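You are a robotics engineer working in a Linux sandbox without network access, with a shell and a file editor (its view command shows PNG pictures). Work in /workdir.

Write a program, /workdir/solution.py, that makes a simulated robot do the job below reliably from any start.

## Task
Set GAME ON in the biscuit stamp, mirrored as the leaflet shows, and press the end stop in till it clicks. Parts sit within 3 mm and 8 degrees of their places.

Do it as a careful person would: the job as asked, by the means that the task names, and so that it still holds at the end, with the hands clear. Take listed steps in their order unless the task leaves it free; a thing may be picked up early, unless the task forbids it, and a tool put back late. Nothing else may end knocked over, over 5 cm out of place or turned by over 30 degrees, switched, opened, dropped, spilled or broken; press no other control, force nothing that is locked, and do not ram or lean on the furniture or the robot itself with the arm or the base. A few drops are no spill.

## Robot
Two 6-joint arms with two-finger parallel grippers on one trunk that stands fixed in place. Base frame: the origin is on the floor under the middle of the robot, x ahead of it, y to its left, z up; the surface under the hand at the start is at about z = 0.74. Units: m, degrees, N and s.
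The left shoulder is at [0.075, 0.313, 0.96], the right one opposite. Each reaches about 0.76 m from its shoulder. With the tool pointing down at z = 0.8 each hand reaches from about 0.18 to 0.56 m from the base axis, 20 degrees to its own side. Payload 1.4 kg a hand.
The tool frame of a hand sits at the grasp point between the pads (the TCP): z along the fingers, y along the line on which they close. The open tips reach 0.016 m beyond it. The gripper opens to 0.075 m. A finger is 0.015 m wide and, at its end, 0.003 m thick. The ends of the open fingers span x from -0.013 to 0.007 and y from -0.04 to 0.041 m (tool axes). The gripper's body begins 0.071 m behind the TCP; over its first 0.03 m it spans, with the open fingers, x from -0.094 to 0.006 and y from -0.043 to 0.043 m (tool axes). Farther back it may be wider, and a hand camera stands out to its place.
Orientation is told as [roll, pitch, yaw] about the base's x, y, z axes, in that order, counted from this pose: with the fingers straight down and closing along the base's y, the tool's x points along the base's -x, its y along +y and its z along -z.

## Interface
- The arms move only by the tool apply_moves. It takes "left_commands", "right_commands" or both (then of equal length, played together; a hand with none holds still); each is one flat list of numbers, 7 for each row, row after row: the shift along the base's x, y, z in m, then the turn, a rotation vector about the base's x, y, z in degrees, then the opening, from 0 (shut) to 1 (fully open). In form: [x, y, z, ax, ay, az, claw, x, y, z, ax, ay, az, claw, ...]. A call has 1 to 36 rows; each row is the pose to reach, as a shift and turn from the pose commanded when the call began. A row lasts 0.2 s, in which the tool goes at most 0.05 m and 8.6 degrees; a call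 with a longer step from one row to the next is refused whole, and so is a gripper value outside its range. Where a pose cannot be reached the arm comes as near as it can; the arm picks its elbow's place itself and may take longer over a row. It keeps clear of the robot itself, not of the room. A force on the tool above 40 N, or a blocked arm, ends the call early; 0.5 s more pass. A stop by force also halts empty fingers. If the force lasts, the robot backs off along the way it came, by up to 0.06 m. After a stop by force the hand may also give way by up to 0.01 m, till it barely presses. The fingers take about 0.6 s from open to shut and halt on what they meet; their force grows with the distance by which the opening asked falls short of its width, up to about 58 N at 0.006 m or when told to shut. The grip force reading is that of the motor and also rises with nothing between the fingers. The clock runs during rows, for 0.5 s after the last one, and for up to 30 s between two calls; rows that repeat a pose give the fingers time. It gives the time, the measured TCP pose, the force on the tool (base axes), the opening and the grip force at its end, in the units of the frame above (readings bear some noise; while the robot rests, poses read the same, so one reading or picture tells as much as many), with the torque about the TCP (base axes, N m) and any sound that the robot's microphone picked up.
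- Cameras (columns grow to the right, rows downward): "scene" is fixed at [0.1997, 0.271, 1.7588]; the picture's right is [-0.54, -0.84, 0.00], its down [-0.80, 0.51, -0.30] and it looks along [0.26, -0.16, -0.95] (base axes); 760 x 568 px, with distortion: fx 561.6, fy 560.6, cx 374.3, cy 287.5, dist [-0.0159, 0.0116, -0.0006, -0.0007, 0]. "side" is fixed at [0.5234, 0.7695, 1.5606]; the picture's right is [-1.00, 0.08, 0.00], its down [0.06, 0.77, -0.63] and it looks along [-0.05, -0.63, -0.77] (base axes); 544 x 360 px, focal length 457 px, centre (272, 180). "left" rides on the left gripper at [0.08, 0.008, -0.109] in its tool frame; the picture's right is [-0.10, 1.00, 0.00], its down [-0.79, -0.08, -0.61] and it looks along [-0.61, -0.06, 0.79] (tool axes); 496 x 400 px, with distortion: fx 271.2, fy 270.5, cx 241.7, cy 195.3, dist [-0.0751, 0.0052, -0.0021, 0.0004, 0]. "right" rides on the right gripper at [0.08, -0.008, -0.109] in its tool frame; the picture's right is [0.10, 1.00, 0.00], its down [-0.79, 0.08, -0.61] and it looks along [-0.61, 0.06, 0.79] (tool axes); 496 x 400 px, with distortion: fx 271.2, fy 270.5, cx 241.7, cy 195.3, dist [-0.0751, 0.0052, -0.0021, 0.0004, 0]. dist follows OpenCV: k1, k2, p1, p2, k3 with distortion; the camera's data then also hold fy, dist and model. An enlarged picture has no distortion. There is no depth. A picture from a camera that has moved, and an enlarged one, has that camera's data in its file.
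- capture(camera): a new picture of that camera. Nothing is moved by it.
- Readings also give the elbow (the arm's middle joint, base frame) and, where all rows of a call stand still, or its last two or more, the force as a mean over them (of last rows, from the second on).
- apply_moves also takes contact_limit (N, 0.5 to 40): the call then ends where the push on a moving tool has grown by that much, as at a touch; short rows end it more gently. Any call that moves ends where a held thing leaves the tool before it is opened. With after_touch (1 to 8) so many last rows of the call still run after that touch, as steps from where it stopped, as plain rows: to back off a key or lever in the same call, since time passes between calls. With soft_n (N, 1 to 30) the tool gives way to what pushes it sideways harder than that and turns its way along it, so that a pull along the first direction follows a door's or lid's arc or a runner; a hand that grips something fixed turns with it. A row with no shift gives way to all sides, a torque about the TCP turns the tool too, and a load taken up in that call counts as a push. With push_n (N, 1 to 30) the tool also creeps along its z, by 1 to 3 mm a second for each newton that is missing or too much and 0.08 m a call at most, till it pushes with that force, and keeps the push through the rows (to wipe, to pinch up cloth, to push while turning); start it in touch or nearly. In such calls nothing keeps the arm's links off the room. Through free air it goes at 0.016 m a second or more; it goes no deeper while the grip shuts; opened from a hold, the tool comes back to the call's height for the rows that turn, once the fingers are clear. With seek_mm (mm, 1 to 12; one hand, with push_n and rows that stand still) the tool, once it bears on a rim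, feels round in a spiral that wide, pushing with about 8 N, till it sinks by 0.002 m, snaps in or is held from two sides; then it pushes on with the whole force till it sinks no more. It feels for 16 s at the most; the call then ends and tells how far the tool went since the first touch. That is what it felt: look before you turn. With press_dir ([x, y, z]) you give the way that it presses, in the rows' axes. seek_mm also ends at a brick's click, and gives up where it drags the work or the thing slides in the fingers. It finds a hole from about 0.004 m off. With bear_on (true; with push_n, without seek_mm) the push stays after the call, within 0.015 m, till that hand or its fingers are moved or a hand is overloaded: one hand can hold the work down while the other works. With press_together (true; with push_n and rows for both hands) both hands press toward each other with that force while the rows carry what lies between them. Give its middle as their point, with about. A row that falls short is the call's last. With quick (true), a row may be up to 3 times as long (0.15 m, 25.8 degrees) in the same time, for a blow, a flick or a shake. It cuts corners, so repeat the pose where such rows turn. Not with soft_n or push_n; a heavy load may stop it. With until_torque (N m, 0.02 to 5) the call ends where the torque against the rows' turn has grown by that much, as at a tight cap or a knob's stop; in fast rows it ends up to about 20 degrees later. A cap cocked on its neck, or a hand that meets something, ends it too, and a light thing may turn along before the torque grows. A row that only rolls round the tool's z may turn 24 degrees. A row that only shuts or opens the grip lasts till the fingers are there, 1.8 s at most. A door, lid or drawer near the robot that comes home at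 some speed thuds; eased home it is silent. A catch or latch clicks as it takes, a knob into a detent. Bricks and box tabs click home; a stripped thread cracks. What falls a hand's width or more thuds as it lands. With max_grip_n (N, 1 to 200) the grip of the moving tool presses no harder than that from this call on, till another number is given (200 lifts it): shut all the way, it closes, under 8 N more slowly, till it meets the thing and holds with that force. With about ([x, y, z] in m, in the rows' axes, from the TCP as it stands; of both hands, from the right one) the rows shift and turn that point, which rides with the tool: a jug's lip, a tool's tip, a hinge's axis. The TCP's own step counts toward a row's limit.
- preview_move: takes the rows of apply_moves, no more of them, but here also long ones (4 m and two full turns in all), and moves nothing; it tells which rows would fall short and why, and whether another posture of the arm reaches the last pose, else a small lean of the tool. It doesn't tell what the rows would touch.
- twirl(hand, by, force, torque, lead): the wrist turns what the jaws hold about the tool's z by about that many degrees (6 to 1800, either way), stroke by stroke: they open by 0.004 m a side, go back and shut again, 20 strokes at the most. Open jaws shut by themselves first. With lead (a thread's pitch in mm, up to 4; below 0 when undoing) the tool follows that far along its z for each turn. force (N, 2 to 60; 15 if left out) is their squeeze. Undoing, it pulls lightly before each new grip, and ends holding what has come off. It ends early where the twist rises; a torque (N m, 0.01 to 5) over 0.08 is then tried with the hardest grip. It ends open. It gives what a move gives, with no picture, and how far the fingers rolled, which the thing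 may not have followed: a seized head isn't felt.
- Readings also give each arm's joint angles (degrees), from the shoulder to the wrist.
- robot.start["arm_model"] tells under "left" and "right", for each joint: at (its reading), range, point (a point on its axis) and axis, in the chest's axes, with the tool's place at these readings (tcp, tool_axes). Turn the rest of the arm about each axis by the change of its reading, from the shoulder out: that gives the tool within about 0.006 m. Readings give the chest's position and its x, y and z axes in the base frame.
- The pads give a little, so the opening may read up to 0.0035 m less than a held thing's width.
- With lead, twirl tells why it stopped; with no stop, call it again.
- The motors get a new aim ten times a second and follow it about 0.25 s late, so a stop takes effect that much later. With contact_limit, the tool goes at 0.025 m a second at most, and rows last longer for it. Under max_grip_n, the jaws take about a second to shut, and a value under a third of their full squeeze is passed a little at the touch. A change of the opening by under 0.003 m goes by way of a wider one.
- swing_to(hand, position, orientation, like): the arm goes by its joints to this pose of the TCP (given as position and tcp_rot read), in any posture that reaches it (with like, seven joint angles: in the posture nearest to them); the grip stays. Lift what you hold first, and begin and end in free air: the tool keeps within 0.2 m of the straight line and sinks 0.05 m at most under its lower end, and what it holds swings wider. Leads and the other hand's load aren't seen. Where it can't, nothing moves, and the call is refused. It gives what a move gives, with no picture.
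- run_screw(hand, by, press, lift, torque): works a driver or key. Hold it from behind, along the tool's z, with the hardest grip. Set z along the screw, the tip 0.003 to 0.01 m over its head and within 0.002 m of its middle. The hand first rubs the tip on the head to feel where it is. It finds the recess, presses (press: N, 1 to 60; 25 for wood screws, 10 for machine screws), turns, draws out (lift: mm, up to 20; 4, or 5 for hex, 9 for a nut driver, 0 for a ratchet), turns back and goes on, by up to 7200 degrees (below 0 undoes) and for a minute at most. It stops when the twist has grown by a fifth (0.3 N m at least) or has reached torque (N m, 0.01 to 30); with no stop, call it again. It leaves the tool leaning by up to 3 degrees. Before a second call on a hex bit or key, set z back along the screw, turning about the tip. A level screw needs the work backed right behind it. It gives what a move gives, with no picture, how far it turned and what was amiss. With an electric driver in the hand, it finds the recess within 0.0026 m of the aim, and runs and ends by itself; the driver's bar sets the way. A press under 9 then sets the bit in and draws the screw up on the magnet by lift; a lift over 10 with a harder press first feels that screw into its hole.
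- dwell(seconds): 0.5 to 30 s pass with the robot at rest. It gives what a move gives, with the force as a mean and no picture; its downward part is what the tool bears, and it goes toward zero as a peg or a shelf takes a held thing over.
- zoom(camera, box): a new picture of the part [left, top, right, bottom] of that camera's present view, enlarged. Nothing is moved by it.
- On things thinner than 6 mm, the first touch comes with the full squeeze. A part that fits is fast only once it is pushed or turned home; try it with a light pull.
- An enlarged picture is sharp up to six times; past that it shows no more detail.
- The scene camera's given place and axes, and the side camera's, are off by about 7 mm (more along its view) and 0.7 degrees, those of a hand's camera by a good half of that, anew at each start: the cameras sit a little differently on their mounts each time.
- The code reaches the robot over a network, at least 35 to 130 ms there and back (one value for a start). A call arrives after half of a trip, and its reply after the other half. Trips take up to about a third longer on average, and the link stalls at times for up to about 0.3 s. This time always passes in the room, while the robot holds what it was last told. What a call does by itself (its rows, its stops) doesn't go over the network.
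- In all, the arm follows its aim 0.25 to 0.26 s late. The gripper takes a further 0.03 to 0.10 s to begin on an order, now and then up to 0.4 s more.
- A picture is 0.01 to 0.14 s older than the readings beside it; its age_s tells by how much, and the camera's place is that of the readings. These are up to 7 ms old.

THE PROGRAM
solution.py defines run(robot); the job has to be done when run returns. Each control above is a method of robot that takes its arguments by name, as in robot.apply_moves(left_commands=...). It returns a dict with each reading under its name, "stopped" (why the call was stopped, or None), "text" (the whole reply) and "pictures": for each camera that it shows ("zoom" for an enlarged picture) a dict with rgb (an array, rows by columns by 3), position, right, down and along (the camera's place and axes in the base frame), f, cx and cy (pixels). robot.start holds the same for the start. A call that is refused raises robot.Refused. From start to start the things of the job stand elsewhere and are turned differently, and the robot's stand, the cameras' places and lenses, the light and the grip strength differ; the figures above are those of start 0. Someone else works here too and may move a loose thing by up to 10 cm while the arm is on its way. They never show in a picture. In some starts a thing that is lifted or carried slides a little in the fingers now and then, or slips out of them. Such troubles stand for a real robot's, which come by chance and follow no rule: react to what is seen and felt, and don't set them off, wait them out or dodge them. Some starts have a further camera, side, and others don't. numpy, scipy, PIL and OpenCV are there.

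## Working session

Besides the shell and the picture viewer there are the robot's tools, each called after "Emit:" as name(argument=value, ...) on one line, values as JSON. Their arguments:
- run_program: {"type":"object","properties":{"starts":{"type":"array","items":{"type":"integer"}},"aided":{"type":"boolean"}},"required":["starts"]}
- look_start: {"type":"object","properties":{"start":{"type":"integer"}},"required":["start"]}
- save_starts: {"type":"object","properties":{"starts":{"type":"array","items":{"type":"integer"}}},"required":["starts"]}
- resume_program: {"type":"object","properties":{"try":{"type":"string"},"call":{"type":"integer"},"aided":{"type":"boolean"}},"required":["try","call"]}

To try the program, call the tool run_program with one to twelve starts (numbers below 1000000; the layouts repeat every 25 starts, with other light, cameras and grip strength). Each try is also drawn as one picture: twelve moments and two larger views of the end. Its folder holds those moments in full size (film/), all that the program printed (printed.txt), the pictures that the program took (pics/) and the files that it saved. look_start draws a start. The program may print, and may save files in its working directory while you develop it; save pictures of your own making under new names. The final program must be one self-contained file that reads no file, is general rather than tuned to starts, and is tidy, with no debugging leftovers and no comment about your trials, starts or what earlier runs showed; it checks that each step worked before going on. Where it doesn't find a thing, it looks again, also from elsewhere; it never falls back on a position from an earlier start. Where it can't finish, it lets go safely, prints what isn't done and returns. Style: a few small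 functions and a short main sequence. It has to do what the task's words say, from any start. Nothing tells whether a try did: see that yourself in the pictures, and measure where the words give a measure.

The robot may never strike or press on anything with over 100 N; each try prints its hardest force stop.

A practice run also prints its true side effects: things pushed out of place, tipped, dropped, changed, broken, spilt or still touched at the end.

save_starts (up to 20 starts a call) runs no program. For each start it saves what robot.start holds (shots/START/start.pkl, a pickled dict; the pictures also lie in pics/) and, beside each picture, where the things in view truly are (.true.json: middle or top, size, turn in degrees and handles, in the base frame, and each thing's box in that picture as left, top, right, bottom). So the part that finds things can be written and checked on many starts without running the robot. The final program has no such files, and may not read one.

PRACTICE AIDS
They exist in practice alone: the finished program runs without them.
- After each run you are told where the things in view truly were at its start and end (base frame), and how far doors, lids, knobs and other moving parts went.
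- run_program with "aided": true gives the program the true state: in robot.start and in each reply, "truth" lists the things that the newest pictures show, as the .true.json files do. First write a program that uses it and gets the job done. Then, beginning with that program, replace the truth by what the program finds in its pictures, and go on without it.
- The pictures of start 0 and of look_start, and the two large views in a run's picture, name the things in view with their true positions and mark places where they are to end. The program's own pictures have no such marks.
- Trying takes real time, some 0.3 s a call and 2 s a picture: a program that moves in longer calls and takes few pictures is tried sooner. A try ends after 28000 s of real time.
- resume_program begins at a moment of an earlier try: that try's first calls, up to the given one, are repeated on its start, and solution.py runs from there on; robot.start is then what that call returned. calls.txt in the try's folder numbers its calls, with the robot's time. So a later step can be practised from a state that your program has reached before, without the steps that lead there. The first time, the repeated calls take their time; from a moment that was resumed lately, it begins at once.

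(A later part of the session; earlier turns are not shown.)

```bash
cd /workdir; cat src/vis.py
```

```text
# ---------------------------------------------------------------- shapes (in mm)

class Part:
    """A convex piece of one paint."""

    def __init__(self, corners, paint):
        hull = ConvexHull(np.array(corners, float) * MM)
        self.corners, self.paint = hull.points[hull.vertices], paint
        self.planes = np.unique(hull.equations.round(7), axis=0)
        edges = [hull.points[np.delete(facet, k)] for i, facet in enumerate(hull.simplices)
                 for k, other in enumerate(hull.neighbors[i])
                 if other > i and hull.equations[i, :3] @ hull.equations[other, :3] < 0.99]
        counts = [int(norm(b - a) / (2 * MM if norm(b - a) > 0.05 else 0.8 * MM)) for a, b in edges]
        self.marks = np.array([(a + (b - a) * (i + 0.5) / count, (b - a) / norm(b - a))
                               for (a, b), count in zip(edges, counts) for i in range(count)])

    def hit(self, origin, rays):
        """Distances along the rays to this piece (inf at a miss) and how much it faces up there."""
        slope = self.planes[:, :3] @ rays.T + 1e-12
        reach = -(self.planes[:, :3] @ origin + self.planes[:, 3])[:, None] / slope
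        entry = np.where(slope < 0, reach, -np.inf)
        near, far = entry.max(0), np.where(slope > 0, reach, np.inf).min(0)
        return np.where((near <= far) & (near > 0), near, np.inf), self.planes[entry.argmax(0), 2]


def box(xs, ys, zs, paint, bevel=0.0):
    corners = np.array(list(itertools.product(xs, ys, zs)), float)
    inward = np.sign(corners.mean(0) - corners) * bevel
    return Part(np.vstack([corners + inward * (1 - axis) for axis in (X, Y, Z)]), paint)


def prism(outline, span, axis, paint):
    return Part([np.insert(np.array(corner, float), axis, end) for corner in outline for end in span], paint)


GLYPHS = {"N": "10001 11001 11001 10101 10011 10011 10001", "O": "01110 10001 10001 10001 10001 10001 01110",
          "E": "11111 10000 10000 11110 10000 10000 11111", "M": "10001 11011 10101 10101 10001 10001 10001",
          "A": "01110 10001 10001 11111 10001 10001 10001", "G": "01110 10001 10000 10111 10001 10001 01111"}


def tile_shape(name):
    """A tile or the end stop; a letter is mirrored, with its head toward y."""
    if name == "stop":
        return [box((-12, 12), (-15, 15), (0, 7), name, 1), box((-12, 12), (-8.9, 8.9), (5, 18), name, 1)]
    foot = [(a * x, b * y) for a in (-1, 1) for b in (-1, 1) for x, y in ((10, 13.8), (8.8, 15))]
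    parts = [prism(foot, (0, 2.6), 2, name), box((-10, 10), (-11, 11), (2.6, 18), name, 0.5)]
    for row, dots in enumerate(GLYPHS.get(name, "").split()):
        for run in re.finditer("1+", dots):
            parts.append(box((2.5 - np.array(run.span())) * 3, (np.array([3.5, 2.5]) - row) * 2.71, (18, 21), "letter"))
    return parts


def stamp_shape():
    """The stamp, with its bay toward x."""
    parts = [box((-100, 100), (-26, 26), (0, 14), "wood", 1.5), box((-89, 89), (-20.65, 20.65), (14, 17), "white"),
             prism([(84, 17), (89, 17), (89, 24.4), (85.8, 24.4), (84, 22.6)], (-20.65, 20.65), 1, "white")]
    for s in (-1, 1):
        bay_wall = np.array([(15.7, 17), (20.65, 17), (20.65, 24.4), (17.5, 24.4), (15.7, 22.6)]) * (s, 1)
        lip = np.array([(-84, 15.7), (57.8, 15.7), (57.8, 13.05), (53.8, 11.55), (-84, 11.55)]) * (1, s)
        parts += [box((-84, 57.8), (s * 15.7, s * 20.65), (17, 24.4), "white"),
                  prism(bay_wall, (57.8, 84), 0, "white"), prism(lip, (21.5, 24.4), 2, "white")]
    return parts + [box((-89, -84), (-20.65, 20.65), (17, 32), "white")]


TIP = np.array([(6, 0, 16), (6, 2.3, 16), (6, 2.9, 15.4), (-4.7, 0, 16), (-4.7, 2.3, 16),
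                (6, 0, -4), (6, 6.3, -4), (-25.3, 0, -4), (-25.3, 2, -4)])
SHANK = np.vstack([TIP[5:], [(6, 0, -50), (6, 24, -50), (-66, 0, -50), (-66, 6, -50)]])


def finger_shape(gap, pieces=(TIP, SHANK)):
    return [Part((piece + gap / MM / 2 * Y) * (1, s, 1), "finger") for piece in pieces for s in (-1, 1)]


ORDER = ("N", "O", "blank", "E", "M", "A", "G", "stop")
SHAPES = {name: tile_shape(name) for name in ORDER} | {"stamp": stamp_shape()}


# ---------------------------------------------------------------- pictures

HUES = {name: np.reshape(pale_and_deep, (2, 2)) for name, pale_and_deep in {
    "N": (0.2, -0.33, 0.42, -0.68), "O": (-0.3, -0.27, -0.65, -0.5), "E": (-0.38, 0.47, -0.85, 0.95),
    "M": (0.5, -0.18, 0.88, -0.38), "A": (0.53, 0.55, 0.74, 1.6), "G": (0.8, 0.13, 1.4, 0.3),
    "stop": (0.16, 0.88, 0.23, 1.7), "teal": (-0.8, 0.04, -1.05, 0.05), "wood": (0.35, 0.4, 0.4, 0.5),
    "table": (0.18, 0.39, 0.21, 0.45), "white": (0.02, 0.09, 0.03, 0.1)}.items()}
DARK = ("blank", "finger")


def hue(rgb):
    """The ratios of red to green and of green to blue, for colours measured against the table's brightness."""
    logs = np.log(np.maximum(rgb, 0) + 0.04)
    return logs[..., :2] - logs[..., 1:]


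def ramp(value, low, high):
    return np.clip((value - low) / (high - low), 0, 1)


def fill(image, pixels, value):
    cv2.fillConvexPoly(image, cv2.convexHull((pixels * 16).astype(np.int32)), value, shift=4)


class View:
    """A picture without distortion, scaled to the table's brightness, and the place of its camera."""

    def __init__(self, picture, T=None, wide=None):
        rgb, self.f, self.centre = picture["rgb"], picture["f"], np.array([picture["cx"], picture["cy"]]) - 0.5
        axes = np.array([picture[key] for key in ("right", "down", "along")]).T
        self.T = pose(turn(turn_vector(axes)), picture["position"]) if T is None else T
        if "dist" in picture:
            lens = lambda fy: np.array([[self.f, 0, self.centre[0]], [0, fy, self.centre[1]], [0, 0, 1]])
            rgb = cv2.undistort(rgb, lens(picture["fy"]), np.array(picture["dist"], float), None, lens(self.f))
        rgb = cv2.GaussianBlur(rgb.astype(np.float32), (0, 0), 0.6)
        sample = rgb[::4, ::4].reshape(-1, 3)
        tints = hue(sample / max(np.percentile(sample, 70), 1)) - HUES["table"][0]
        table = np.linalg.norm(tints, axis=1) < 0.16
        if table.mean() > 0.1:
            self.cast, self.light = np.median(tints[table], axis=0), np.median(sample[table].mean(1))
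        else:
            self.cast, self.light = (wide.cast, wide.light) if wide else (np.zeros(2), max(np.median(sample), 1))
        self.rgb = rgb / np.float32(self.light)

    def project(self, points):
        p = apply(inv(self.T), points)
        return self.centre + self.f * p[..., :2] / np.maximum(p[..., 2:], 0.02)

    def rays(self, pixels):
        flat = (np.asarray(pixels) - self.centre) / self.f
        return np.concatenate([flat, np.ones_like(flat[..., :1])], -1) @ self.T[:3, :3].T

    def on_level(self, points, height):
        """Where these points seem to lie on a level plane."""
        eye = self.T[:3, 3]
        return eye + (points - eye) * (height - eye[2]) / np.minimum(points[..., 2:] - eye[2], -MM)

    def sample(self, pixels, hidden=()):
        """The colours at these pixels; nan outside the picture and behind the hidden shapes."""
        rgb, pixels = self.rgb.copy() if hidden else self.rgb, pixels.astype(np.float32)
        for part, T in placed(hidden):
            fill(rgb, self.project(apply(T, part.corners)), (np.nan,) * 3)
        return cv2.remap(rgb, pixels[..., 0], pixels[..., 1], cv2.INTER_LINEAR, borderValue=(np.nan,) * 3)

    def likeness(self, rgb, paint, lit=True):
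        """From 0 to 1, how much these colours look like a paint."""
        shade, tint = rgb.mean(-1), hue(rgb) - self.cast
        if paint in DARK:
            return np.nan_to_num(ramp(shade, 0.68, 0.36) * ramp(np.linalg.norm(tint - (0.05, 0.1), axis=-1), 0.5, 0.35))
        paint = "white" if paint == "letter" else paint
        away = {}
        for name, (pale, deep) in HUES.items():
            depth = np.clip((tint - pale) @ (deep - pale) / norm(deep - pale) ** 2, 0, 1)
            away[name] = np.linalg.norm(tint - pale - depth[..., None] * (deep - pale), axis=-1)
        lead = away.pop(paint) - np.min(list(away.values()), axis=0)
        bright = ramp(shade, 0.45, 0.7) if paint == "white" and lit else 1
        return np.nan_to_num(ramp(lead, 0.08, -0.08) * bright)


# ---------------------------------------------------------------- fitting shapes to pictures

def placed(shapes):
    return [(part, T) for parts, T in shapes for part in parts]


def corners_of(parts):
    return np.vstack([part.corners for part in parts])


def search(view, parts, T, radius, yaws, grain, riders=(), hidden=()):
    """The best match near T of a shape and of what rides on it, by painted areas as seen on a level plane."""
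    pieces = [(part.paint, apply(at, part.corners)) for part, at in placed([(parts, pose()), *riders])]
    corners = apply(T, corners_of(parts))
    middle = (corners.min(0) + corners.max(0)) / 2
    size, level = np.linalg.norm((corners - middle)[:, :2], axis=1).max(), middle[2] + 0.2 * np.ptp(corners[:, 2])
    slant = norm((view.T[:3, 3] - middle)[:2]) / (view.T[2, 3] - level)
    if T[:3, 2] @ (view.T[:3, 3] - middle) < 0:
        pieces.reverse()
    half, slack = int((size + 0.006 + 0.016 * min(abs(slant), 3)) / grain), int(radius / grain)
    steps = np.arange(-half - slack, half + slack + 1) * grain
    grid = np.stack([*np.meshgrid(middle[0] + steps, middle[1] + steps), np.full((len(steps),) * 2, level)], -1)
    rgb = view.sample(view.project(grid), hidden)
    paints = list(dict.fromkeys(paint for paint, _ in pieces))
    masks = [view.likeness(rgb, paint).astype(np.float32) for paint in paints]
    weights = np.array([1 if any(part.paint == paint for part in parts) else 0.5 for paint in paints])
    shown = np.isfinite(rgb[..., 0]).astype(np.float32)

    def mean_over(mask, area):
        total = lambda image: cv2.matchTemplate(image, area.astype(np.float32), cv2.TM_CCORR)
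        return total(mask) / np.maximum(area.sum() if shown.all() else total(shown), 0.4 * area.sum() + 1)

    best = (-np.inf, T)
    for yaw in yaws:
        turned = pose(turn(yaw * Z), middle) @ pose(p=-middle) @ T
        drawn, scores = np.zeros((2 * half + 1,) * 2, np.uint8), []
        for paint, points in pieces:
            fill(drawn, (view.on_level(apply(turned, points), level) - middle)[:, :2] / grain + half, paints.index(paint) + 1)
        for k, mask in enumerate(masks):
            inside = drawn == k + 1
            near = cv2.distanceTransform((~inside).astype(np.uint8), cv2.DIST_L2, 3) * grain < 0.002 + 0.06 * size
            outside = (drawn > 0 if paints[k] == "letter" else near) & ~inside
            scores.append(mean_over(mask, inside) - mean_over(mask, outside))
        areas = np.bincount(drawn.ravel(), minlength=len(masks) + 1)[1:]
        score = np.average(scores, axis=0, weights=weights * np.minimum(areas * (grain / 0.008) ** 2, 1) + 1e-6)
        _, top, _, at = cv2.minMaxLoc(score.astype(np.float32))
        if top > best[0]:
            best = (top, moved(turned, np.r_[(np.array(at) - slack) * grain, 0, 0, 0, 0]))
    return best


def first_hits(view, pieces, pixels):
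    """For each pixel: how far off the first piece is, which one it is (-1 for none), and how much it faces up."""
    rays, count = view.rays(pixels), len(pixels)
    ranges, which, up = np.full(count, 9.0), np.full(count, -1), np.zeros(count)
    for k, (part, T) in enumerate(pieces):
        outline = view.project(apply(T, part.corners))
        near = np.flatnonzero(np.all((pixels > outline.min(0) - 1) & (pixels < outline.max(0) + 1), axis=1))
        distance, facing = part.hit(apply(inv(T), view.T[:3, 3]), rays[near] @ T[:3, :3])
        closer = distance < ranges[near]
        ranges[near[closer]], which[near[closer]], up[near[closer]] = distance[closer], k, facing[closer]
    return ranges, which, up


def visible_edges(view, parts, T, others):
    """Points on the visible edges of a shape's main paint, the ways out across them, and which ones are inner edges.
    A tile's top shows no colour when it is seen at a glancing angle."""
    main = next(part.paint for part in parts if part.paint != "wood")
    points, along = np.vstack([part.marks for part in parts if part.paint != "wood"]).transpose(1, 0, 2)
    pixels = view.project(apply(T, points))
    across = (view.project(apply(T, points + along * MM)) - pixels)[:, ::-1] * (1, -1)
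    across /= np.linalg.norm(across, axis=1)[:, None] + 1e-9
    depth = apply(inv(view.T) @ T, points)[:, 2]
    aside = across * (0.03 * MM * view.f / depth)[:, None]
    hits = first_hits(view, placed([(parts, T), *others]), np.vstack([pixels - aside, pixels + aside, pixels]))
    ranges, which, up = (values.reshape(3, -1) for values in hits)
    hidden = (which >= len(parts)) & ((ranges < depth + 1 * MM) | (main == "white"))
    inside = np.all((pixels > 3) & (pixels < np.array(view.rgb.shape[1::-1]) - 4), axis=1) & (depth > 0.03)
    seen = inside & (ranges[2] > depth - 0.02 * MM) & ~hidden[0] & ~hidden[1]
    painted = np.isin(which[:2], [k for k, part in enumerate(parts) if part.paint == main])
    if main == "white":
        (a, b), jump = painted, np.abs(ranges[0] - ranges[1]) > 2 * MM
        top_a = np.where(jump, ranges[0] < ranges[1], up[0] > up[1])
        inner = a & b & (jump | (np.abs(up[0] - up[1]) > 0.5)) & (np.where(top_a, up[0], up[1]) > 0.99)
        flip = np.where(inner, ~top_a, b)
    else:
        eye = apply(inv(T), view.T[:3, 3])
        a, b = painted & ~((up[:2] > 0.3) & (eye[2] - points[:, 2] < 0.33 * norm(eye)))
        inner, flip = (a != b) & painted.all(0), b
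    keep = seen & ((a != b) | inner)
    return points[keep], np.where(flip[:, None], -across, across)[keep], inner[keep], main


def edge_offsets(view, pixels, across, inner, paint, reach):
    """How far across each point the picture's edge lies, in pixels, and how clear it is."""
    steps = np.arange(-reach - 3, reach + 4)
    sideways = across[:, ::-1] * (1, -1)
    lines = pixels[:, None] + steps[:, None] * across[:, None]
    rgb = sum(view.sample(lines + k * sideways[:, None]) for k in (-1, 0, 1)) / 3
    like, shade = view.likeness(rgb, paint), np.nan_to_num(rgb.mean(2))
    change = np.nan_to_num(rgb[:, 2:-4] - rgb[:, 4:-2])
    if paint in DARK:
        gate = ramp(like[:, :-6], 0, 0.6) * ramp(shade[:, 6:] / (shade[:, :-6] + 0.02), 1.1, 1.5)
        gate *= np.maximum(ramp(shade[:, 6:], 0.34, 0.46), inner[:, None])
    elif paint == "white":
        either = view.likeness(rgb, paint, lit=False)
        gate = np.where(inner[:, None], like[:, :-6] * either[:, 6:] * (change.sum(2) > 0),
                        np.clip(either[:, :-6] - like[:, 6:], 0, 1))
    else:
        gate = np.clip(like[:, :-6] - like[:, 6:] * ~inner[:, None], 0, 1)
    strength = np.linalg.norm(change, axis=2)
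    peak = np.zeros_like(gate, bool)
    peak[:, 1:-1] = (strength[:, 1:-1] >= strength[:, :-2]) & (strength[:, 1:-1] > strength[:, 2:])
    contrast = np.minimum(strength / (0.2 + 0.8 * shade[:, 3:-3]), 0.5)
    score = peak * gate * contrast * np.exp(-0.7 * (steps[3:-3] / reach) ** 2)
    k, every = np.clip(score.argmax(1), 1, 2 * reach - 1), np.arange(len(pixels))
    left, middle, right = (strength[every, k + i] for i in (-1, 0, 1))
    fraction = np.clip(0.5 * (right - left) / np.maximum(2 * middle - left - right, 1e-6), -0.5, 0.5)
    return k - reach + fraction, ramp(score[every, k], 0.04, 0.15)


def fit(view, parts, T, doubt, others=(), reaches=(3, 2, 1.2, 0.8, 0.6), prior=None):
    """Refines a pose by the shape's edges; doubt is its spread beforehand, reaches are how far to look, in mm.
    Gives the share of the edges met, taken for the direction in which it is worst, and the pose."""
    prior = T if prior is None else prior
    known = np.diag(1 / np.square(doubt)) if np.ndim(doubt) == 1 else np.linalg.inv(doubt)
    for reach in reaches:
        points, across, inner, paint = visible_edges(view, parts, T, others)
        if len(points) < 12:
            return 0.0, prior
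        scale = view.f / np.median(apply(inv(view.T) @ T, points)[:, 2]) * MM
        begin = view.project(apply(T, points))
        offset, clear = edge_offsets(view, begin, across, inner, paint, max(3, int(round(reach * scale))))
        clear *= ~inner | (reach < 2.5)
        measure = lambda at: np.sum((view.project(apply(at, points)) - begin) * across, axis=1)
        J = np.stack([measure(moved(T, step * 1e-5)) / 1e-5 for step in np.eye(6)], 1)
        floor = max(0.4, 0.12 * scale)
        for width in np.geomspace(max(reach * scale, 2 * floor), max(0.25 * reach * scale, floor), 6):
            miss = offset - measure(T)
            weight = clear / (1 + (miss / width) ** 2) ** 2 / (4 * floor) ** 2
            information = known + J.T @ (J * weight[:, None])
            T = moved(T, np.linalg.solve(information, J.T @ (weight * miss) + known @ difference(prior, T)))
    met = (np.abs(offset - measure(T)) < 3 * floor) & (clear > 0.2)
    ways = J[:, :2] / (np.linalg.norm(J[:, :2], axis=1)[:, None] + 1e-9) * np.where(inner, 0.4, 1)[:, None]
    shares = eigvalsh(ways.T @ (ways * met[:, None]) + 4 * met.mean() * np.eye(2), ways.T @ ways + 4 * np.eye(2))
    return shares[0], T
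```

```bash
cd /workdir; cat src/see.py src/plan.py src/dev.py
```

```text
# ---------------------------------------------------------------- finding the parts

TABLE, FLOOR, WALL = 0.74, 0.017, 0.0244
GRID = np.stack([*np.meshgrid(np.arange(0.24, 0.74, 0.002), np.arange(-0.54, 0.54, 0.002))], -1)
GRID = np.dstack([GRID, np.full(GRID.shape[:2], TABLE + 0.014)])
CUBE = np.array(list(itertools.product((-1, 1), repeat=3)))
FIXED_DOUBT = np.array([0.02, 0.02, 0.02, 0.7 * DEG, 0.7 * DEG, 10 * DEG])
FALLEN_DOUBT = np.array([0.02, 0.02, 0.003, 5 * DEG, 5 * DEG, 10 * DEG])
FIRST_DOUBT = np.array([0.01, 0.01, 0.01, 2.5 * DEG, 2.5 * DEG, 6 * DEG])
NEXT_DOUBT = np.array([0.004, 0.004, 0.0025, 0.8 * DEG, 0.8 * DEG, 2 * DEG])
SYMMETRIC = ("N", "O", "blank", "stop")


def slot(name):
    """Where a part ends up along the stamp."""
    return 0.071 if name == "stop" else -0.074 + 0.02 * ORDER.index(name)


def in_stamp(stamp, x, height=0.0):
    return stamp @ pose(p=(x, 0, FLOOR + height))


def rested(name, spot, R):
    """The pose of a tile that is turned over by R and lies on a spot."""
    lowest = (corners_of(SHAPES[name]) @ R[2]).min()
    return spot @ pose(R, (*-0.01 * R[:2, 2], -lowest))


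def over_channel(stamp, T):
    x, y, _ = apply(inv(stamp), T[:3, 3])
    return abs(x) < 0.092 and abs(y) < 0.022


def in_channel(name, stamp, T):
    """Whether a part stands on the channel's floor, the right way round."""
    at = inv(stamp) @ T
    along = abs(at[0, 0]) if name in SYMMETRIC else at[0, 0]
    return np.all(np.abs(at[:3, 3] - FLOOR * Z) < (0.077, 0.002, 0.0045)) and along > 0.985 and at[2, 2] > 0.985


class Camera:
    """A fixed camera, or one that rides on an arm."""

    def __init__(self, robot, name, arm=None):
        self.robot, self.name, self.arm = robot, name, arm
        self.wide = View(robot.start["pictures"][name])
        self.mount = inv(arm.T) @ self.wide.T if arm else None

    def place(self):
        return self.arm.T @ self.mount if self.arm else self.wide.T

    def capture(self):
        self.wide = View(self.robot.capture(camera=self.name)["pictures"][self.name], self.place(), self.wide)
        return self.wide

    def zoom(self, points):
        """An enlarged picture that holds these points."""
        self.wide.T, size = self.place(), np.array(self.wide.rgb.shape[1::-1])
        pixels = np.clip(self.wide.project(points), 0, size)
        half = size * np.clip(np.max(np.ptp(pixels, axis=0) / size) / 2, 1 / 12, 0.5)
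        centre = np.clip((pixels.min(0) + pixels.max(0)) / 2, half, size - half)
        reply = self.robot.zoom(camera=self.name, box=[int(round(v)) for v in (*centre - half, *centre + half)])
        return View(reply["pictures"]["zoom"], self.place(), self.wide)

    def level(self, stamp):
        """Shifts a fixed camera along its view till the stamp stands on the table, and gives the stamp's pose."""
        along = self.wide.T[:3, 2]
        step = np.r_[along * (TABLE - stamp[2, 3]) / along[2] * (self.arm is None), 0, 0, 0]
        self.wide.T = moved(self.wide.T, step)
        return moved(stamp, step)

    def calibrate(self):
        """Corrects where a hand's camera sits, by the open fingertips in its picture."""
        tips, shanks = finger_shape(Arm.SPAN, [TIP]), finger_shape(Arm.SPAN, [SHANK])
        view = self.zoom(apply(self.arm.T, CUBE * (0.01, 0.05, 0.015)))
        view.T, T, share = self.mount, np.eye(4), 0
        for reaches in ((9, 7, 5, 4, 3), (3, 2, 1.2), (0.8, 0.6, 0.6)):
            share, T = fit(view, tips, T, np.repeat([0.005, 0.4 * DEG], 3), [(shanks, T)], reaches, np.eye(4))
        note("calibrate", self.name, share, T[:3, 3] / MM)  # dbg
        if share > 0.52:
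            self.mount = inv(T) @ self.mount
        return share > 0.52


def blobs(view, paint):
    """Places on the table that show a tile's worth of a paint, the clearest first."""
    mask = view.likeness(view.sample(view.project(GRID)), paint).astype(np.float32)
    strength = cv2.GaussianBlur(mask, (0, 0), 4) - 1.3 * cv2.blur(mask, (35, 35))
    peaks = (strength == cv2.dilate(strength, np.ones((15, 15)))) & (strength > 0.1)
    return GRID[peaks][np.argsort(-strength[peaks])] - 0.014 * Z


def loaded(stamp, tiles):
    """The shapes of the tiles in the stamp; tiles tells where along it each one stands."""
    return [(SHAPES[name], in_stamp(stamp, x)) for name, x in tiles.items()]


def track_stamp(view, guess, radius, yaws, doubt, tiles, hidden=()):
    """The best fit of the stamp within a radius and some turns of a guess."""
    def refine(T, *stages):
        prior = T
        for reaches in stages:
            share, T = fit(view, SHAPES["stamp"], T, doubt, [*loaded(T, tiles), *hidden], reaches, prior)
        return share - min(0.02 * (difference(T, guess)[2] / doubt[2]) ** 2, 0.2), T

    best = refine(guess, (3, 2, 1.2, 0.8, 0.6))
    if best[0] < 0.8:
        riders = [([box((-10, 10), (-11, 11), (7, 19), name)], in_stamp(pose(), x)) for name, x in tiles.items()]
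        _, T = search(view, SHAPES["stamp"], guess, radius, yaws, 1.5 * MM, riders, hidden)
        for x in (0, -7, 7, -14, 14):
            if best[0] < 0.77:
                best = max(best, refine(T @ pose(p=x * MM * X), (7, 5, 4, 3), (2, 1.2, 0.8, 0.6)), key=first)
    return best


def find_stamp(camera, before, tiles):
    """The stamp's pose, or None. Its ends are told apart by the bay and the tall wall."""
    def look(guess, ends):
        view = camera.zoom(apply(guess, CUBE * (0.11, 0.036, 0.02) + 0.018 * Z))
        fits = [track_stamp(view, guess @ pose(turn(end * Z)), 0.012, np.arange(-6, 7, 1.5) * DEG, FIXED_DOUBT, tiles) for end in ends]
        note("stamp", camera.name, [f[0] for f in fits])  # dbg
        return max(fits, key=first)

    share, T = (0, None) if before is None else look(before, [0])
    if share < 0.7:
        _, guess = search(camera.wide, SHAPES["stamp"], pose(p=(0.46, 0, TABLE)), 0.27, np.arange(0, 180, 5) * DEG, 2.5 * MM)
        ends = [0, np.pi] if not tiles else [np.pi * (guess[:3, 0] @ before[:3, 0] < 0)]
        share, T = max((share, T), look(guess, ends), key=first)
    return camera.level(T) if share > 0.5 else None


def match_tile(view, name, guess, doubt, others, known=False):
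    """How well a tile lying near a guess matches a view, and its pose. A known turn is favoured."""
    def match(T, radius, yaw):
        score, T = search(view, SHAPES[name], T, radius, (yaw + np.arange(-8, 9, 4)) * DEG, 0.6 * MM)
        share, T = fit(view, SHAPES[name], T, doubt, others)
        return score + share, T

    score, T = match(guess, 0.012, 0) if known else (0, guess)
    if score > 1.2:
        return score + 0.4, T
    _, found = search(view, SHAPES[name], guess, 0.012, np.arange(0, 360, 7.5) * DEG, 0.6 * MM)
    yaws = range(0, 180 if name in SYMMETRIC and guess[2, 2] > 0.9 else 360, 90)
    return max([(score + 0.4, T)] + [match(found, 0.006, yaw) for yaw in yaws], key=first)


def match_fallen(view, name, place, stamp, others):
    """The best match of a tile that has fallen over near a place, or onto the stamp."""
    turns = [turn(90 * DEG * Y), turn((119 if name == "stop" else 105) * DEG * X), turn(np.pi * Y)]
    spot = pose(p=view.on_level(place + 0.014 * Z, stamp[2, 3] + WALL + 0.014) - 0.014 * Z)
    if over_channel(stamp, spot):
        guesses = [rested(name, spot, R) for R in (np.eye(3), *turns)]
    else:
        guesses = [rested(name, pose(p=place), R) for R in turns]
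    score, T = max((match_tile(view, name, guess, FALLEN_DOUBT, others) for guess in guesses), key=first)
    return score - 0.15, T


def find_tile(camera, name, stamp, tiles, last):
    """A tile's pose, on the table or in the stamp, or None. It is looked for first where it was left."""
    others = [(SHAPES["stamp"], stamp), *loaded(stamp, {other: x for other, x in tiles.items() if other != name})]
    guesses = [] if last is None else [last]
    for place in blobs(camera.wide, name)[:5]:
        higher = pose(stamp[:3, :3], camera.wide.on_level(place + 0.014 * Z, stamp[2, 3] + 0.031) - 0.014 * Z)
        guess = higher if over_channel(stamp, higher) else pose(p=place)
        guesses += [guess] * (last is None or norm((guess - last)[:2, 3]) > 0.008)
    best, looks = (0.9, None), []
    for guess in guesses:
        doubt = FIXED_DOUBT * (1, 1, 0.05 if over_channel(stamp, guess) else 0.2, 1, 1, 1)
        known = guess is last or name in tiles and over_channel(stamp, guess)
        view = camera.zoom(apply(guess, CUBE * 0.03))
        match = match_tile(view, name, guess, doubt, others, known)
        note("tile", camera.name, name, *match)  # dbg
        best = max(best, match, key=first)
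        looks.append((view, view.on_level(guess[:3, 3] + 0.014 * Z, TABLE + 0.014) - 0.014 * Z))
        if best[0] > 1.3:
            looks = looks[-1:] * bool(best[0] < 1.6)
            break
    for view, place in looks:
        match = match_fallen(view, name, place, stamp, others)
        note("fallen", camera.name, name, *match)  # dbg
        best = max(best, match, key=first)
    return best[1]


def track_held(view, name, tool, T, others, settled):
    """The share of a held tile's edges that are met, and its pose: T, unless a free fit is clearly better."""
    axes = np.kron(np.eye(2), tool[:3, :3])
    doubt = lambda slide, spin: axes @ np.diag(np.square([slide, 0.3 * MM, slide, 0.4 * DEG, spin, 0.4 * DEG])) @ axes.T
    share, near = fit(view, SHAPES[name], T, doubt(0.1 * MM, 0.2 * DEG) if settled else doubt(1 * MM, 1 * DEG), others,
                      (0.6,) if settled else (3, 2, 1.2, 0.8, 0.6))
    best = (share + 0.2, share, T if settled else near)
    for spin in (0, -15, 15) if share < 0.6 else ():
        start = moved(T, np.r_[0, 0, 0, spin * DEG * tool[:3, 1]])
        share, far = fit(view, SHAPES[name], start, doubt(3 * MM, 8 * DEG), others, (7, 5, 4, 3, 2, 1.2, 0.8, 0.6))
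        best = max(best, (share * (share > 0.55), share, far), key=first)
    return best[1:]


# ---------------------------------------------------------------- choosing grasps

HOVER, LIFTED = 0.055, 0.0108
FINGER_POINTS = np.vstack([TIP] + [TIP[[0, 1, 3, 4]] * (1 - k) + TIP[5:] * k for k in (0.2, 0.4, 0.7)]
                          + [SHANK[:4] * (1 - k) + SHANK[4:] * k for k in (0.2, 0.5)]) * MM
LATTICE = np.array(list(itertools.product((-1, 0, 1), repeat=3)))
BODY_POINTS = np.vstack([LATTICE * (15, 22, 15) @ turn(37 * DEG * Y) + (87, 0, -118),
                         LATTICE * (52, 46, 15) + (-44, 0, -84),
                         LATTICE * (52, 75, 25) + (-44, 0, -126)]) * MM


def hand_points(gap):
    finger = FINGER_POINTS + gap / 2 * Y
    return np.vstack([finger, finger * (1, -1, 1), BODY_POINTS])


def stamp_blocks(stamp, count):
    """The stamp with so many tiles in it, as blocks: a pose, half sizes, a height and a rounding."""
    row = in_stamp(stamp, -0.084 + 0.01 * count)
    return [(stamp, (0.089, 0.021), WALL, 0), (stamp, (0.1, 0.026), 0.014, 0),
            (in_stamp(stamp, -0.0865), (0.0025, 0.021), 0.015, 0), (row, (0.01 * count, 0.011), 0.021 if count else 0, 0)]


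def loose_blocks(view, stamp, tile):
    """The other tiles on the table, as round blocks."""
    places = [place for paint in (*ORDER, "teal", "wood") for place in blobs(view, paint)[:3]]
    return [(pose(p=place), (0, 0), 0.025, 0.017) for place in places
            if norm(place[:2] - tile[:2, 3]) > 0.02 and np.any(np.abs(apply(inv(stamp), place)[:2]) > (0.115, 0.042))]


def clearance(points, blocks):
    least = points[:, 2].min() - TABLE
    for T, half, height, rounding in blocks:
        p = apply(inv(T), points)
        beside = np.linalg.norm(np.maximum(np.abs(p[:, :2]) - half, 0), axis=1) - rounding
        least = min(least, np.maximum(beside, p[:, 2] - height).min())
    return least


def strain(arm, T, gap, blocks, shift):
    """How awkward a tool pose is, by tilt, joint limits and nearness to things; inf where it won't do."""
    joints = [arm.inverse(moved(T, np.r_[shift + height * Z, 0, 0, 0]), 2 * DEG) for height in (0, HOVER)]
    if joints[0] is None or joints[1] is None or T[1, 3] * arm.side < -0.17:
        return np.inf
    room = np.minimum(joints - arm.LOW, arm.HIGH - joints).min(0)
    points = apply(T, hand_points(gap))
    free = clearance(points, [block for block in blocks if norm(block[0][:3, 3] - T[:3, 3]) < 0.3])
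    ahead = np.max(points[:, 0] - 0.45 * (points[:, 2] - TABLE)) - max(0.61, T[0, 3] + 0.015)
    aside = np.abs(points[:, 1]).max() - max(0.45, abs(T[1, 3]) + 0.06)
    if free < 0.0015 or ahead > 0.01:
        return np.inf
    tilt = np.arccos(min(-T[2, 2], 1))
    return ((tilt / (30 * DEG)) ** 2 + 5 * ramp(tilt, 33 * DEG, 50 * DEG) + 3 * np.sum(ramp(room, 25 * DEG, 0) ** 2)
            + ramp(free, 0.008, 0) ** 2 + 3 * ramp(ahead, -0.01, 0.01) + 5 * ramp(aside, 0, 0.04))


class Grasp:
    """A hold on two sides of a tile: the tool's pose in the tile's frame, and the width between the pads.
    A rough one, askew or on a fallen tile, serves only to bring the tile to a better spot."""

    def __init__(self, name, quarter, tilt, skew=0.0, fallen=False):
        R = turn((quarter * np.pi / 2 + skew) * Z) @ turn(-tilt * Y) @ DOWN
        pad = R @ (0.001, 0, 0.014 if fallen else 0.011)
        self.T = pose(R, (-pad[0], -pad[1], 0.0115 - pad[2] if fallen else LIFTED - (TIP @ R[2]).min() * MM))
        self.name, self.endwise, self.skew, self.rough, self.misses = name, quarter % 2 == 1, skew, fallen or skew != 0, 0
        self.width = ((0.0178, 0.024) if name == "stop" else (0.022, 0.02))[quarter % 2]
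        self.opening = (0.03 if fallen and not self.endwise else self.width) + 0.014 + 0.02 * abs(np.sin(skew))

    def lean(self):
        """How far the tile must lean when it is set down from this hold."""
        tilt = np.arctan2(-self.T[2, 0], -self.T[2, 2])
        return tilt - np.clip(tilt, -25 * DEG, 50 * DEG)

    def over(self, spot):
        """The tool's pose for setting the tile down on a spot."""
        return rested(self.name, spot, turn(self.lean() * self.T[:3, 1])) @ self.T


def grasps(name, skews=(0,), fallen=False):
    return [Grasp(name, quarter, tilt * DEG, skew * DEG, fallen) for quarter in range(4) for skew in skews
            for tilt in (range(-180, 180, 10) if fallen else range(-15, 56, 5))]


def bay_poses(name, stamp):
    """The poses in which a part may go into the bay."""
    T = in_stamp(stamp, 0.0712 if name == "stop" else 0.0703, 0.0035)
    return [T, T @ pose(turn(np.pi * Z))] if name in SYMMETRIC else [T]


def free_spots(view):
    """Poses on bare places of the table, in easy reach of both arms."""
    rgb = view.sample(view.project(GRID - 0.014 * Z))
    bare = (view.likeness(rgb, "table") + view.likeness(rgb, "wood") > 0.5).astype(np.uint8)
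    room = cv2.distanceTransform(cv2.medianBlur(bare, 3), cv2.DIST_L2, 3)[::5, ::5].ravel() * 0.002
    places = GRID[::5, ::5].reshape(-1, 3) - 0.014 * Z
    rank = np.linalg.norm(places[:, :2] - (0.35, 0), axis=1) - 2 * np.minimum(room, 0.06)
    spots = []
    for place in places[np.argsort(np.where((room > 0.03) & (places[:, 0] > 0.29), rank, np.inf))[:600]]:
        if all(norm(place - other) > 0.08 for other in spots):
            spots.append(place)
    return [pose(turn(yaw * DEG * Z), spot) for spot in spots[:6] for yaw in range(0, 360, 20)]


def pusher(R, stamp):
    """For shut fingers turned by R: the TCP's offset from the middle of the pushed tile's rear foot edge,
    and the slope of the finger where it meets the tile."""
    tips = np.vstack([TIP, TIP * (1, -1, 1)]) * MM @ (stamp[:3, :3].T @ R).T
    lift = 0.0105 - tips[:, 2].min()
    shares = np.linspace(0, 1, 41)[:, None, None, None]
    points = (tips[:, None] * shares + tips[None] * (1 - shares)).reshape(-1, 3) + lift * Z
    low, high = (points[points[:, 2] < top] for top in (0.015, 0.018))
    touching = high[high[:, 0] < high[:, 0].min() + 0.3 * MM]
    offset = np.array([-high[:, 0].min(), -touching[:, 1].mean(), lift])
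    return offset, np.arctan2(low[:, 0].min() - high[:, 0].min(), 0.003)


def push_pose(R, stamp, x):
    """The pose in which shut fingers turned by R touch the back of a tile at x in the channel."""
    return pose(R, apply(stamp, pusher(R, stamp)[0] + (x + 0.01, 0, FLOOR)))


def press_pose(R, stamp, x):
    """The pose in which shut fingers turned by R touch the top of a part at x in the channel."""
    tips = np.vstack([TIP, TIP * (1, -1, 1)]) * MM @ R.T
    lowest = tips[tips[:, 2] < tips[:, 2].min() + 1 * MM]
    return pose(R, in_stamp(stamp, x, 0.021)[:3, 3] - lowest.mean(0))


def leanings(arm, place):
    """Tool orientations that lean away from an arm's base, with any roll."""
    heading = np.arctan2(*(place - arm.base)[1::-1])
    return [turn(heading * Z) @ turn(-tilt * DEG * Y) @ turn(roll * DEG * Z) @ DOWN
            for tilt in range(0, 56, 5) for roll in range(-90, 91, 15)]


import pickle, time
LOG = []
_run = run


def note(*a):
    LOG.append(("note", a))


class _Proxy:
    def __init__(s, r):
        s.r, s.start, s.Refused, s.n = r, r.start, r.Refused, 0
        LOG.append(("start", 0, {}, s.strip(r.start)))

    def strip(s, rep):
        out = dict(rep)
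        out["pictures"] = {c: {k: v for k, v in p.items() if k != "rgb"} for c, p in (rep.get("pictures") or {}).items()}
        return out

    def __getattr__(s, n):
        def f(**k):
            s.n += 1
            rep = getattr(s.r, n)(**k)
            LOG.append((n, s.n, k, s.strip(rep)))
            return rep
        return f


def run(robot):
    try:
        _run(_Proxy(robot))
    finally:
        pickle.dump(LOG, open("log.pkl", "wb"))
```

```bash
cd /workdir; cat tools.py lg.py ins.py v1.py; ls runs; ls runs/012_start27 | head -20
```

```text
import cv2, numpy as np, pickle
def br(im): return np.clip(im.astype(float)*(235/np.percentile(im,99.7)),0,255).astype(np.uint8)
def sheet(ims,name,cols=4,w=440,rgb=True):
    h=int(w*0.8); out=[]
    for im in ims:
        s=min(w/im.shape[1],h/im.shape[0]); r=cv2.resize(im,None,fx=s,fy=s,interpolation=cv2.INTER_AREA if s<1 else cv2.INTER_CUBIC)
        c=np.zeros((h,w,3),np.uint8); c[:r.shape[0],:r.shape[1]]=r[:h,:w]; out.append(c[...,::-1] if rgb else c)
    while len(out)%cols: out.append(out[0]*0)
    cv2.imwrite('/workdir/pics/'+name,np.vstack([np.hstack(out[i:i+cols]) for i in range(0,len(out),cols)]))
def lib(*names):
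    g={}
    exec(compile(''.join(open(f'/workdir/src/{n}.py').read() for n in names),'lib','exec'),g)
    return g
NAMES={'purple letter tile':'N','blue letter tile':'O','blank tile':'blank','green letter tile':'E','pink letter tile':'M','orange letter tile':'A','red letter tile':'G','end stop':'stop','biscuit stamp':'stamp'}
def overlay(g,view,items,crop=True,k=3):
    im=cv2.resize(br(view.rgb),None,fx=k,fy=k,interpolation=cv2.INTER_CUBIC); allp=[]
    for parts,T,others in items:
        P,ac,inner,_=g['visible_edges'](view,parts,T,others)
        if not len(P): continue
        uv=(view.project(g['apply'](T,P))+.5)*k-.5; allp.append(uv)
        for (u,v),i in zip(uv,inner): cv2.circle(im,(int(round(u)),int(round(v))),2,(255,0,0) if i else (0,255,255),-1)
    if crop and allp:
        a=np.vstack(allp); lo=np.maximum(a.min(0)-40,0).astype(int); hi=(a.max(0)+40).astype(int); im=im[lo[1]:hi[1],lo[0]:hi[0]]
    return im
np.set_printoptions(precision=2,suppress=True,linewidth=220)
import json,glob,os
def picture(run,n,cam=None):
    f=sorted(glob.glob(f'/workdir/runs/{run}/pics/{n:03d}_{cam or "*"}.png'))[0]
    p=json.load(open(f[:-4]+'.json')); p['rgb']=cv2.imread(f)[...,::-1].copy(); return p
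def log(run): return pickle.load(open(glob.glob(f'/workdir/runs/{run}')[0]+'/log.pkl','rb'))
def full():
    g=lib('arm','vis','see','plan','job'); g['note']=lambda *a:None; return g
_logs={}
def picture(run,n,cam=None):
    d=glob.glob(f'/workdir/runs/{run}')[0]
    if n==0: f=f'{d}/pics/000_{cam}.png'
    else:
        if d not in _logs: _logs[d]=[e[1] for e in log(run) if e[0] in('zoom','capture')]
        fs=sorted((x for x in glob.glob(d+'/pics/*.png') if '/000_' not in x),key=lambda x:int(os.path.basename(x).split('_')[0]))
        f=fs[_logs[d].index(n)]
    p=json.load(open(f[:-4]+'.json')); p['rgb']=cv2.imread(f)[...,::-1].copy(); return p
def sub(f,a,b):
    f='/workdir/src/'+f+'.py'; s=open(f).read(); assert s.count(a)==1,(f,a,s.count(a)); open(f,'w').write(s.replace(a,b))
class Fake:
    def __init__(s,run):
        s.run=run; s.L=log(run); s.start=dict(s.L[0][3]); s.start['pictures']={c:picture(run,0,c) for c in s.start['pictures']}
    def zoom(s,**k): return {'pictures':{'zoom':picture(s.run,s.n)}}
    def capture(s,camera): return {'pictures':{camera:picture(s.run,s.n)}}
class Replay:
    """job state of a logged run: at(n) gives (arm, view) for picture call n"""
    def __init__(s,g,run):
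        s.g=g; s.r=Fake(run); s.job=g['Job'](s.r); n=0
        for e in s.r.L:
            if e[0]=='zoom': n=e[1]
            if e[0]=='note' and e[1][0]=='calibrate' and e[1][2]>0.52:
                arm=s.sync(n); s.job.eyes[arm].calibrate()
    def sync(s,n):
        last=[e for e in s.r.L if e[0] in('apply_moves','swing_to','dwell') and e[1]<n][-1]
        for a in s.job.arms: a.read(last[3])
        s.r.n=n; cam=[e for e in s.r.L if e[0] in('zoom','capture') and e[1]==n][0][2]['camera']
        return {a.hand:a for a in s.job.arms}.get(cam)
    def at(s,n):
        arm=s.sync(n); return arm,s.job.eyes[arm].zoom(np.eye(3))
    def notes(s,n=None,kind=None):
        k=0;out=[]
        for e in s.r.L:
            if e[0]!='note': k=e[1]
            elif (n is None or k==n) and (kind is None or e[1][0]==kind): out.append((k,*e[1]))
        return out
def metpic(g,view,parts,T,others,k=4,crop=None):
    P,ac,inner,paint=g['visible_edges'](view,parts,T,others); MM=0.001
    scale=view.f/np.median(g['apply'](g['inv'](view.T)@T,P)[:,2])*MM; b=view.project(g['apply'](T,P))
    off,clear=g['edge_offsets'](view,b,ac,inner,paint,max(3,int(round(0.6*scale)))); met=(np.abs(off)<3*max(.4,.12*scale))&(clear>.2)
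    im=cv2.resize(br(view.rgb),None,fx=k,fy=k,interpolation=cv2.INTER_CUBIC); uv=(b+.5)*k-.5
    for (u,v),m,c in zip(uv,met,clear): cv2.circle(im,(int(round(u)),int(round(v))),2,(0,200,0) if m else (255,0,0) if c<=.2 else (0,0,255),-1)
    a=uv if crop is None else (view.project(g['apply'](T,crop))+.5)*k
    lo=np.maximum(a.min(0)-30,0).astype(int); hi=(a.max(0)+30).astype(int); return im[lo[1]:hi[1],lo[0]:hi[0]]
def truths(run,lo,hi,names):
    last=None
    for e in log(run):
        if e[0] in('zoom','capture') and lo<=e[1]<=hi:
            s=' '.join('%s %s %.0f/%.0f z0=%.0f'%(NAMES[t['name']],(np.array(t['centre'])*1000).round().astype(int),t['yaw'],t['tilt'],t['foot_top_z'][0]*1000) for t in e[3].get('truth',[]) if NAMES.get(t['name']) in names)
            if s and s!=last: print('  truth',e[1],s); last=s
from tools import *
import sys,glob
g=lib('arm'); MM,DEG=g['MM'],g['DEG']
def fmt(v):
    if isinstance(v,np.ndarray) and v.shape==(4,4):
        R=v[:3,:3]; return '<%.1f %.1f %.1f|%.1f %.1f %.1f>'%(*v[:3,3]*1000,np.arctan2(R[2,1],R[2,2])/DEG,-np.arcsin(R[2,0])/DEG,np.arctan2(R[1,0],R[0,0])/DEG)
    if isinstance(v,np.ndarray) and v.shape==(3,3): return 'R(tilt %.0f)'%(np.arccos(min(1,-v[2,2]))/DEG)
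    if isinstance(v,np.ndarray): return '['+' '.join('%.1f'%x for x in v.ravel())+']'
    if isinstance(v,(float,np.floating)): return '%.2f'%v
    if isinstance(v,list): return '['+' '.join(fmt(x) for x in v)+']' if len(v)<5 and not any(isinstance(x,tuple) for x in v) else '[%d]'%len(v)
    return str(v)
if __name__=='__main__':
    L=pickle.load(open(glob.glob(f'runs/{sys.argv[1]}')[0]+'/log.pkl','rb'))
    lo,hi=(int(sys.argv[2]),int(sys.argv[3])) if len(sys.argv)>3 and sys.argv[2].isdigit() else (0,1e9)
    only=[a for a in sys.argv[2:] if not a.isdigit()]
    n=0;last=-1
    for e in L:
        if e[0]!='note':
            n=e[1]
            if lo<=n<=hi and e[0] in('apply_moves','swing_to','dwell') and ('moves' in only or e[3].get('stopped') or 'heard' in e[3]):
                r=e[3]; h='left' if 'left_commands' in e[2] or e[2].get('hand')=='left' else 'right'; c=e[2].get(h+'_commands',[0]*7)
                print(f"   {n} {h[0]} t={r['t']:.0f} rows={len(c)//7} cmd={fmt(np.array(c[-7:-4])*1000)} p={fmt(np.array(r[h+'_position'])*1000)} F={fmt(np.array(r[h+'_contact_force']))} gap={r[h+'_finger_gap']*1000:.1f}",r.get('stopped') or '',r.get('heard',''))
        elif lo<=n<=hi and e[1][0]!='aim' and (not [o for o in only if o!='moves'] or e[1][0] in only): print(n,*[fmt(v) for v in e[1]])
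from tools import *
import sys
g=full(); globals().update(g)
run,lo,hi=sys.argv[1],int(sys.argv[2]),int(sys.argv[3]); n=0; pq=pa=None; pT=None
for e in log(run):
    if e[0]!='note':
        n=e[1]; rep=e[3]
        continue
    x=e[1]
    if x[0]=='aim':
        if lo<=n<=hi and pq is not None: print('  ',n,'daim',np.degrees(x[2]-pa).round(1),'dq',np.degrees(x[3]-pq).round(1),'slack',np.degrees(x[2]-x[3]).round(1),'z %.1f'%(rep[x[1]+'_position'][2]*1e3),'Fz %.1f'%rep[x[1]+'_contact_force'][2])
        pa,pq=x[2],x[3]
    elif lo<=n<=hi and x[0]=='miss': print(n,'miss',x[1].round(1),'h %.1f'%x[2])
    elif lo<=n<=hi and x[0]=='pushed': print(n,'pushed %.0f'%x[1],x[2].round(1),x[4].round(1))
    elif lo<=n<=hi and x[0] in('SETBACK',): print(n,x)
from tools import *
import sys
g=full(); run=sys.argv[1]; R=Replay(g,run); ims=[]
for n in map(int,sys.argv[2:]):
    arm,view=R.at(n); items=[]
    fing=(g['finger_shape'](arm.gap),arm.T)
    held=[(g['SHAPES'][x[2]],arm.T@x[4]) for x in R.notes(n,'see_held')]
    st=[(g['SHAPES']['stamp'],x[3]) for x in R.notes(n,'see_stamp')]
    tl=[(g['SHAPES'][x[2]],x[4]) for x in R.notes(n,'see_tile')]
    for p,T in held+tl: items.append((p,T,[fing]+st))
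    for p,T in st: items.append((p,T,[fing]+held))
    im=overlay(g,view,items,crop=False,k=2); cv2.putText(im,str(n),(10,40),0,1.3,(255,255,0),3); ims.append(im)
sheet(ims,'a.png',3 if len(ims)>4 else 2,660 if len(ims)>4 else 900)
002_start0
003_start11
003_start2
003_start3
004_start0
005_start1
006_start2
007_start1
007_start10
007_start11
007_start4
007_start7
007_start9
008_start1
008_start4
009_start10
009_start7
010_start25
010_start26
010_start30
010_start32
011_start25
011_start26
011_start30
011_start32
012_start25
012_start26
012_start27
012_start28
012_start29
012_start30
012_start31
012_start32
012_start33
012_start34
012_start35
012_start36
calls.txt
film
film.png
log.pkl
pics
printed.txt
solution.py
```

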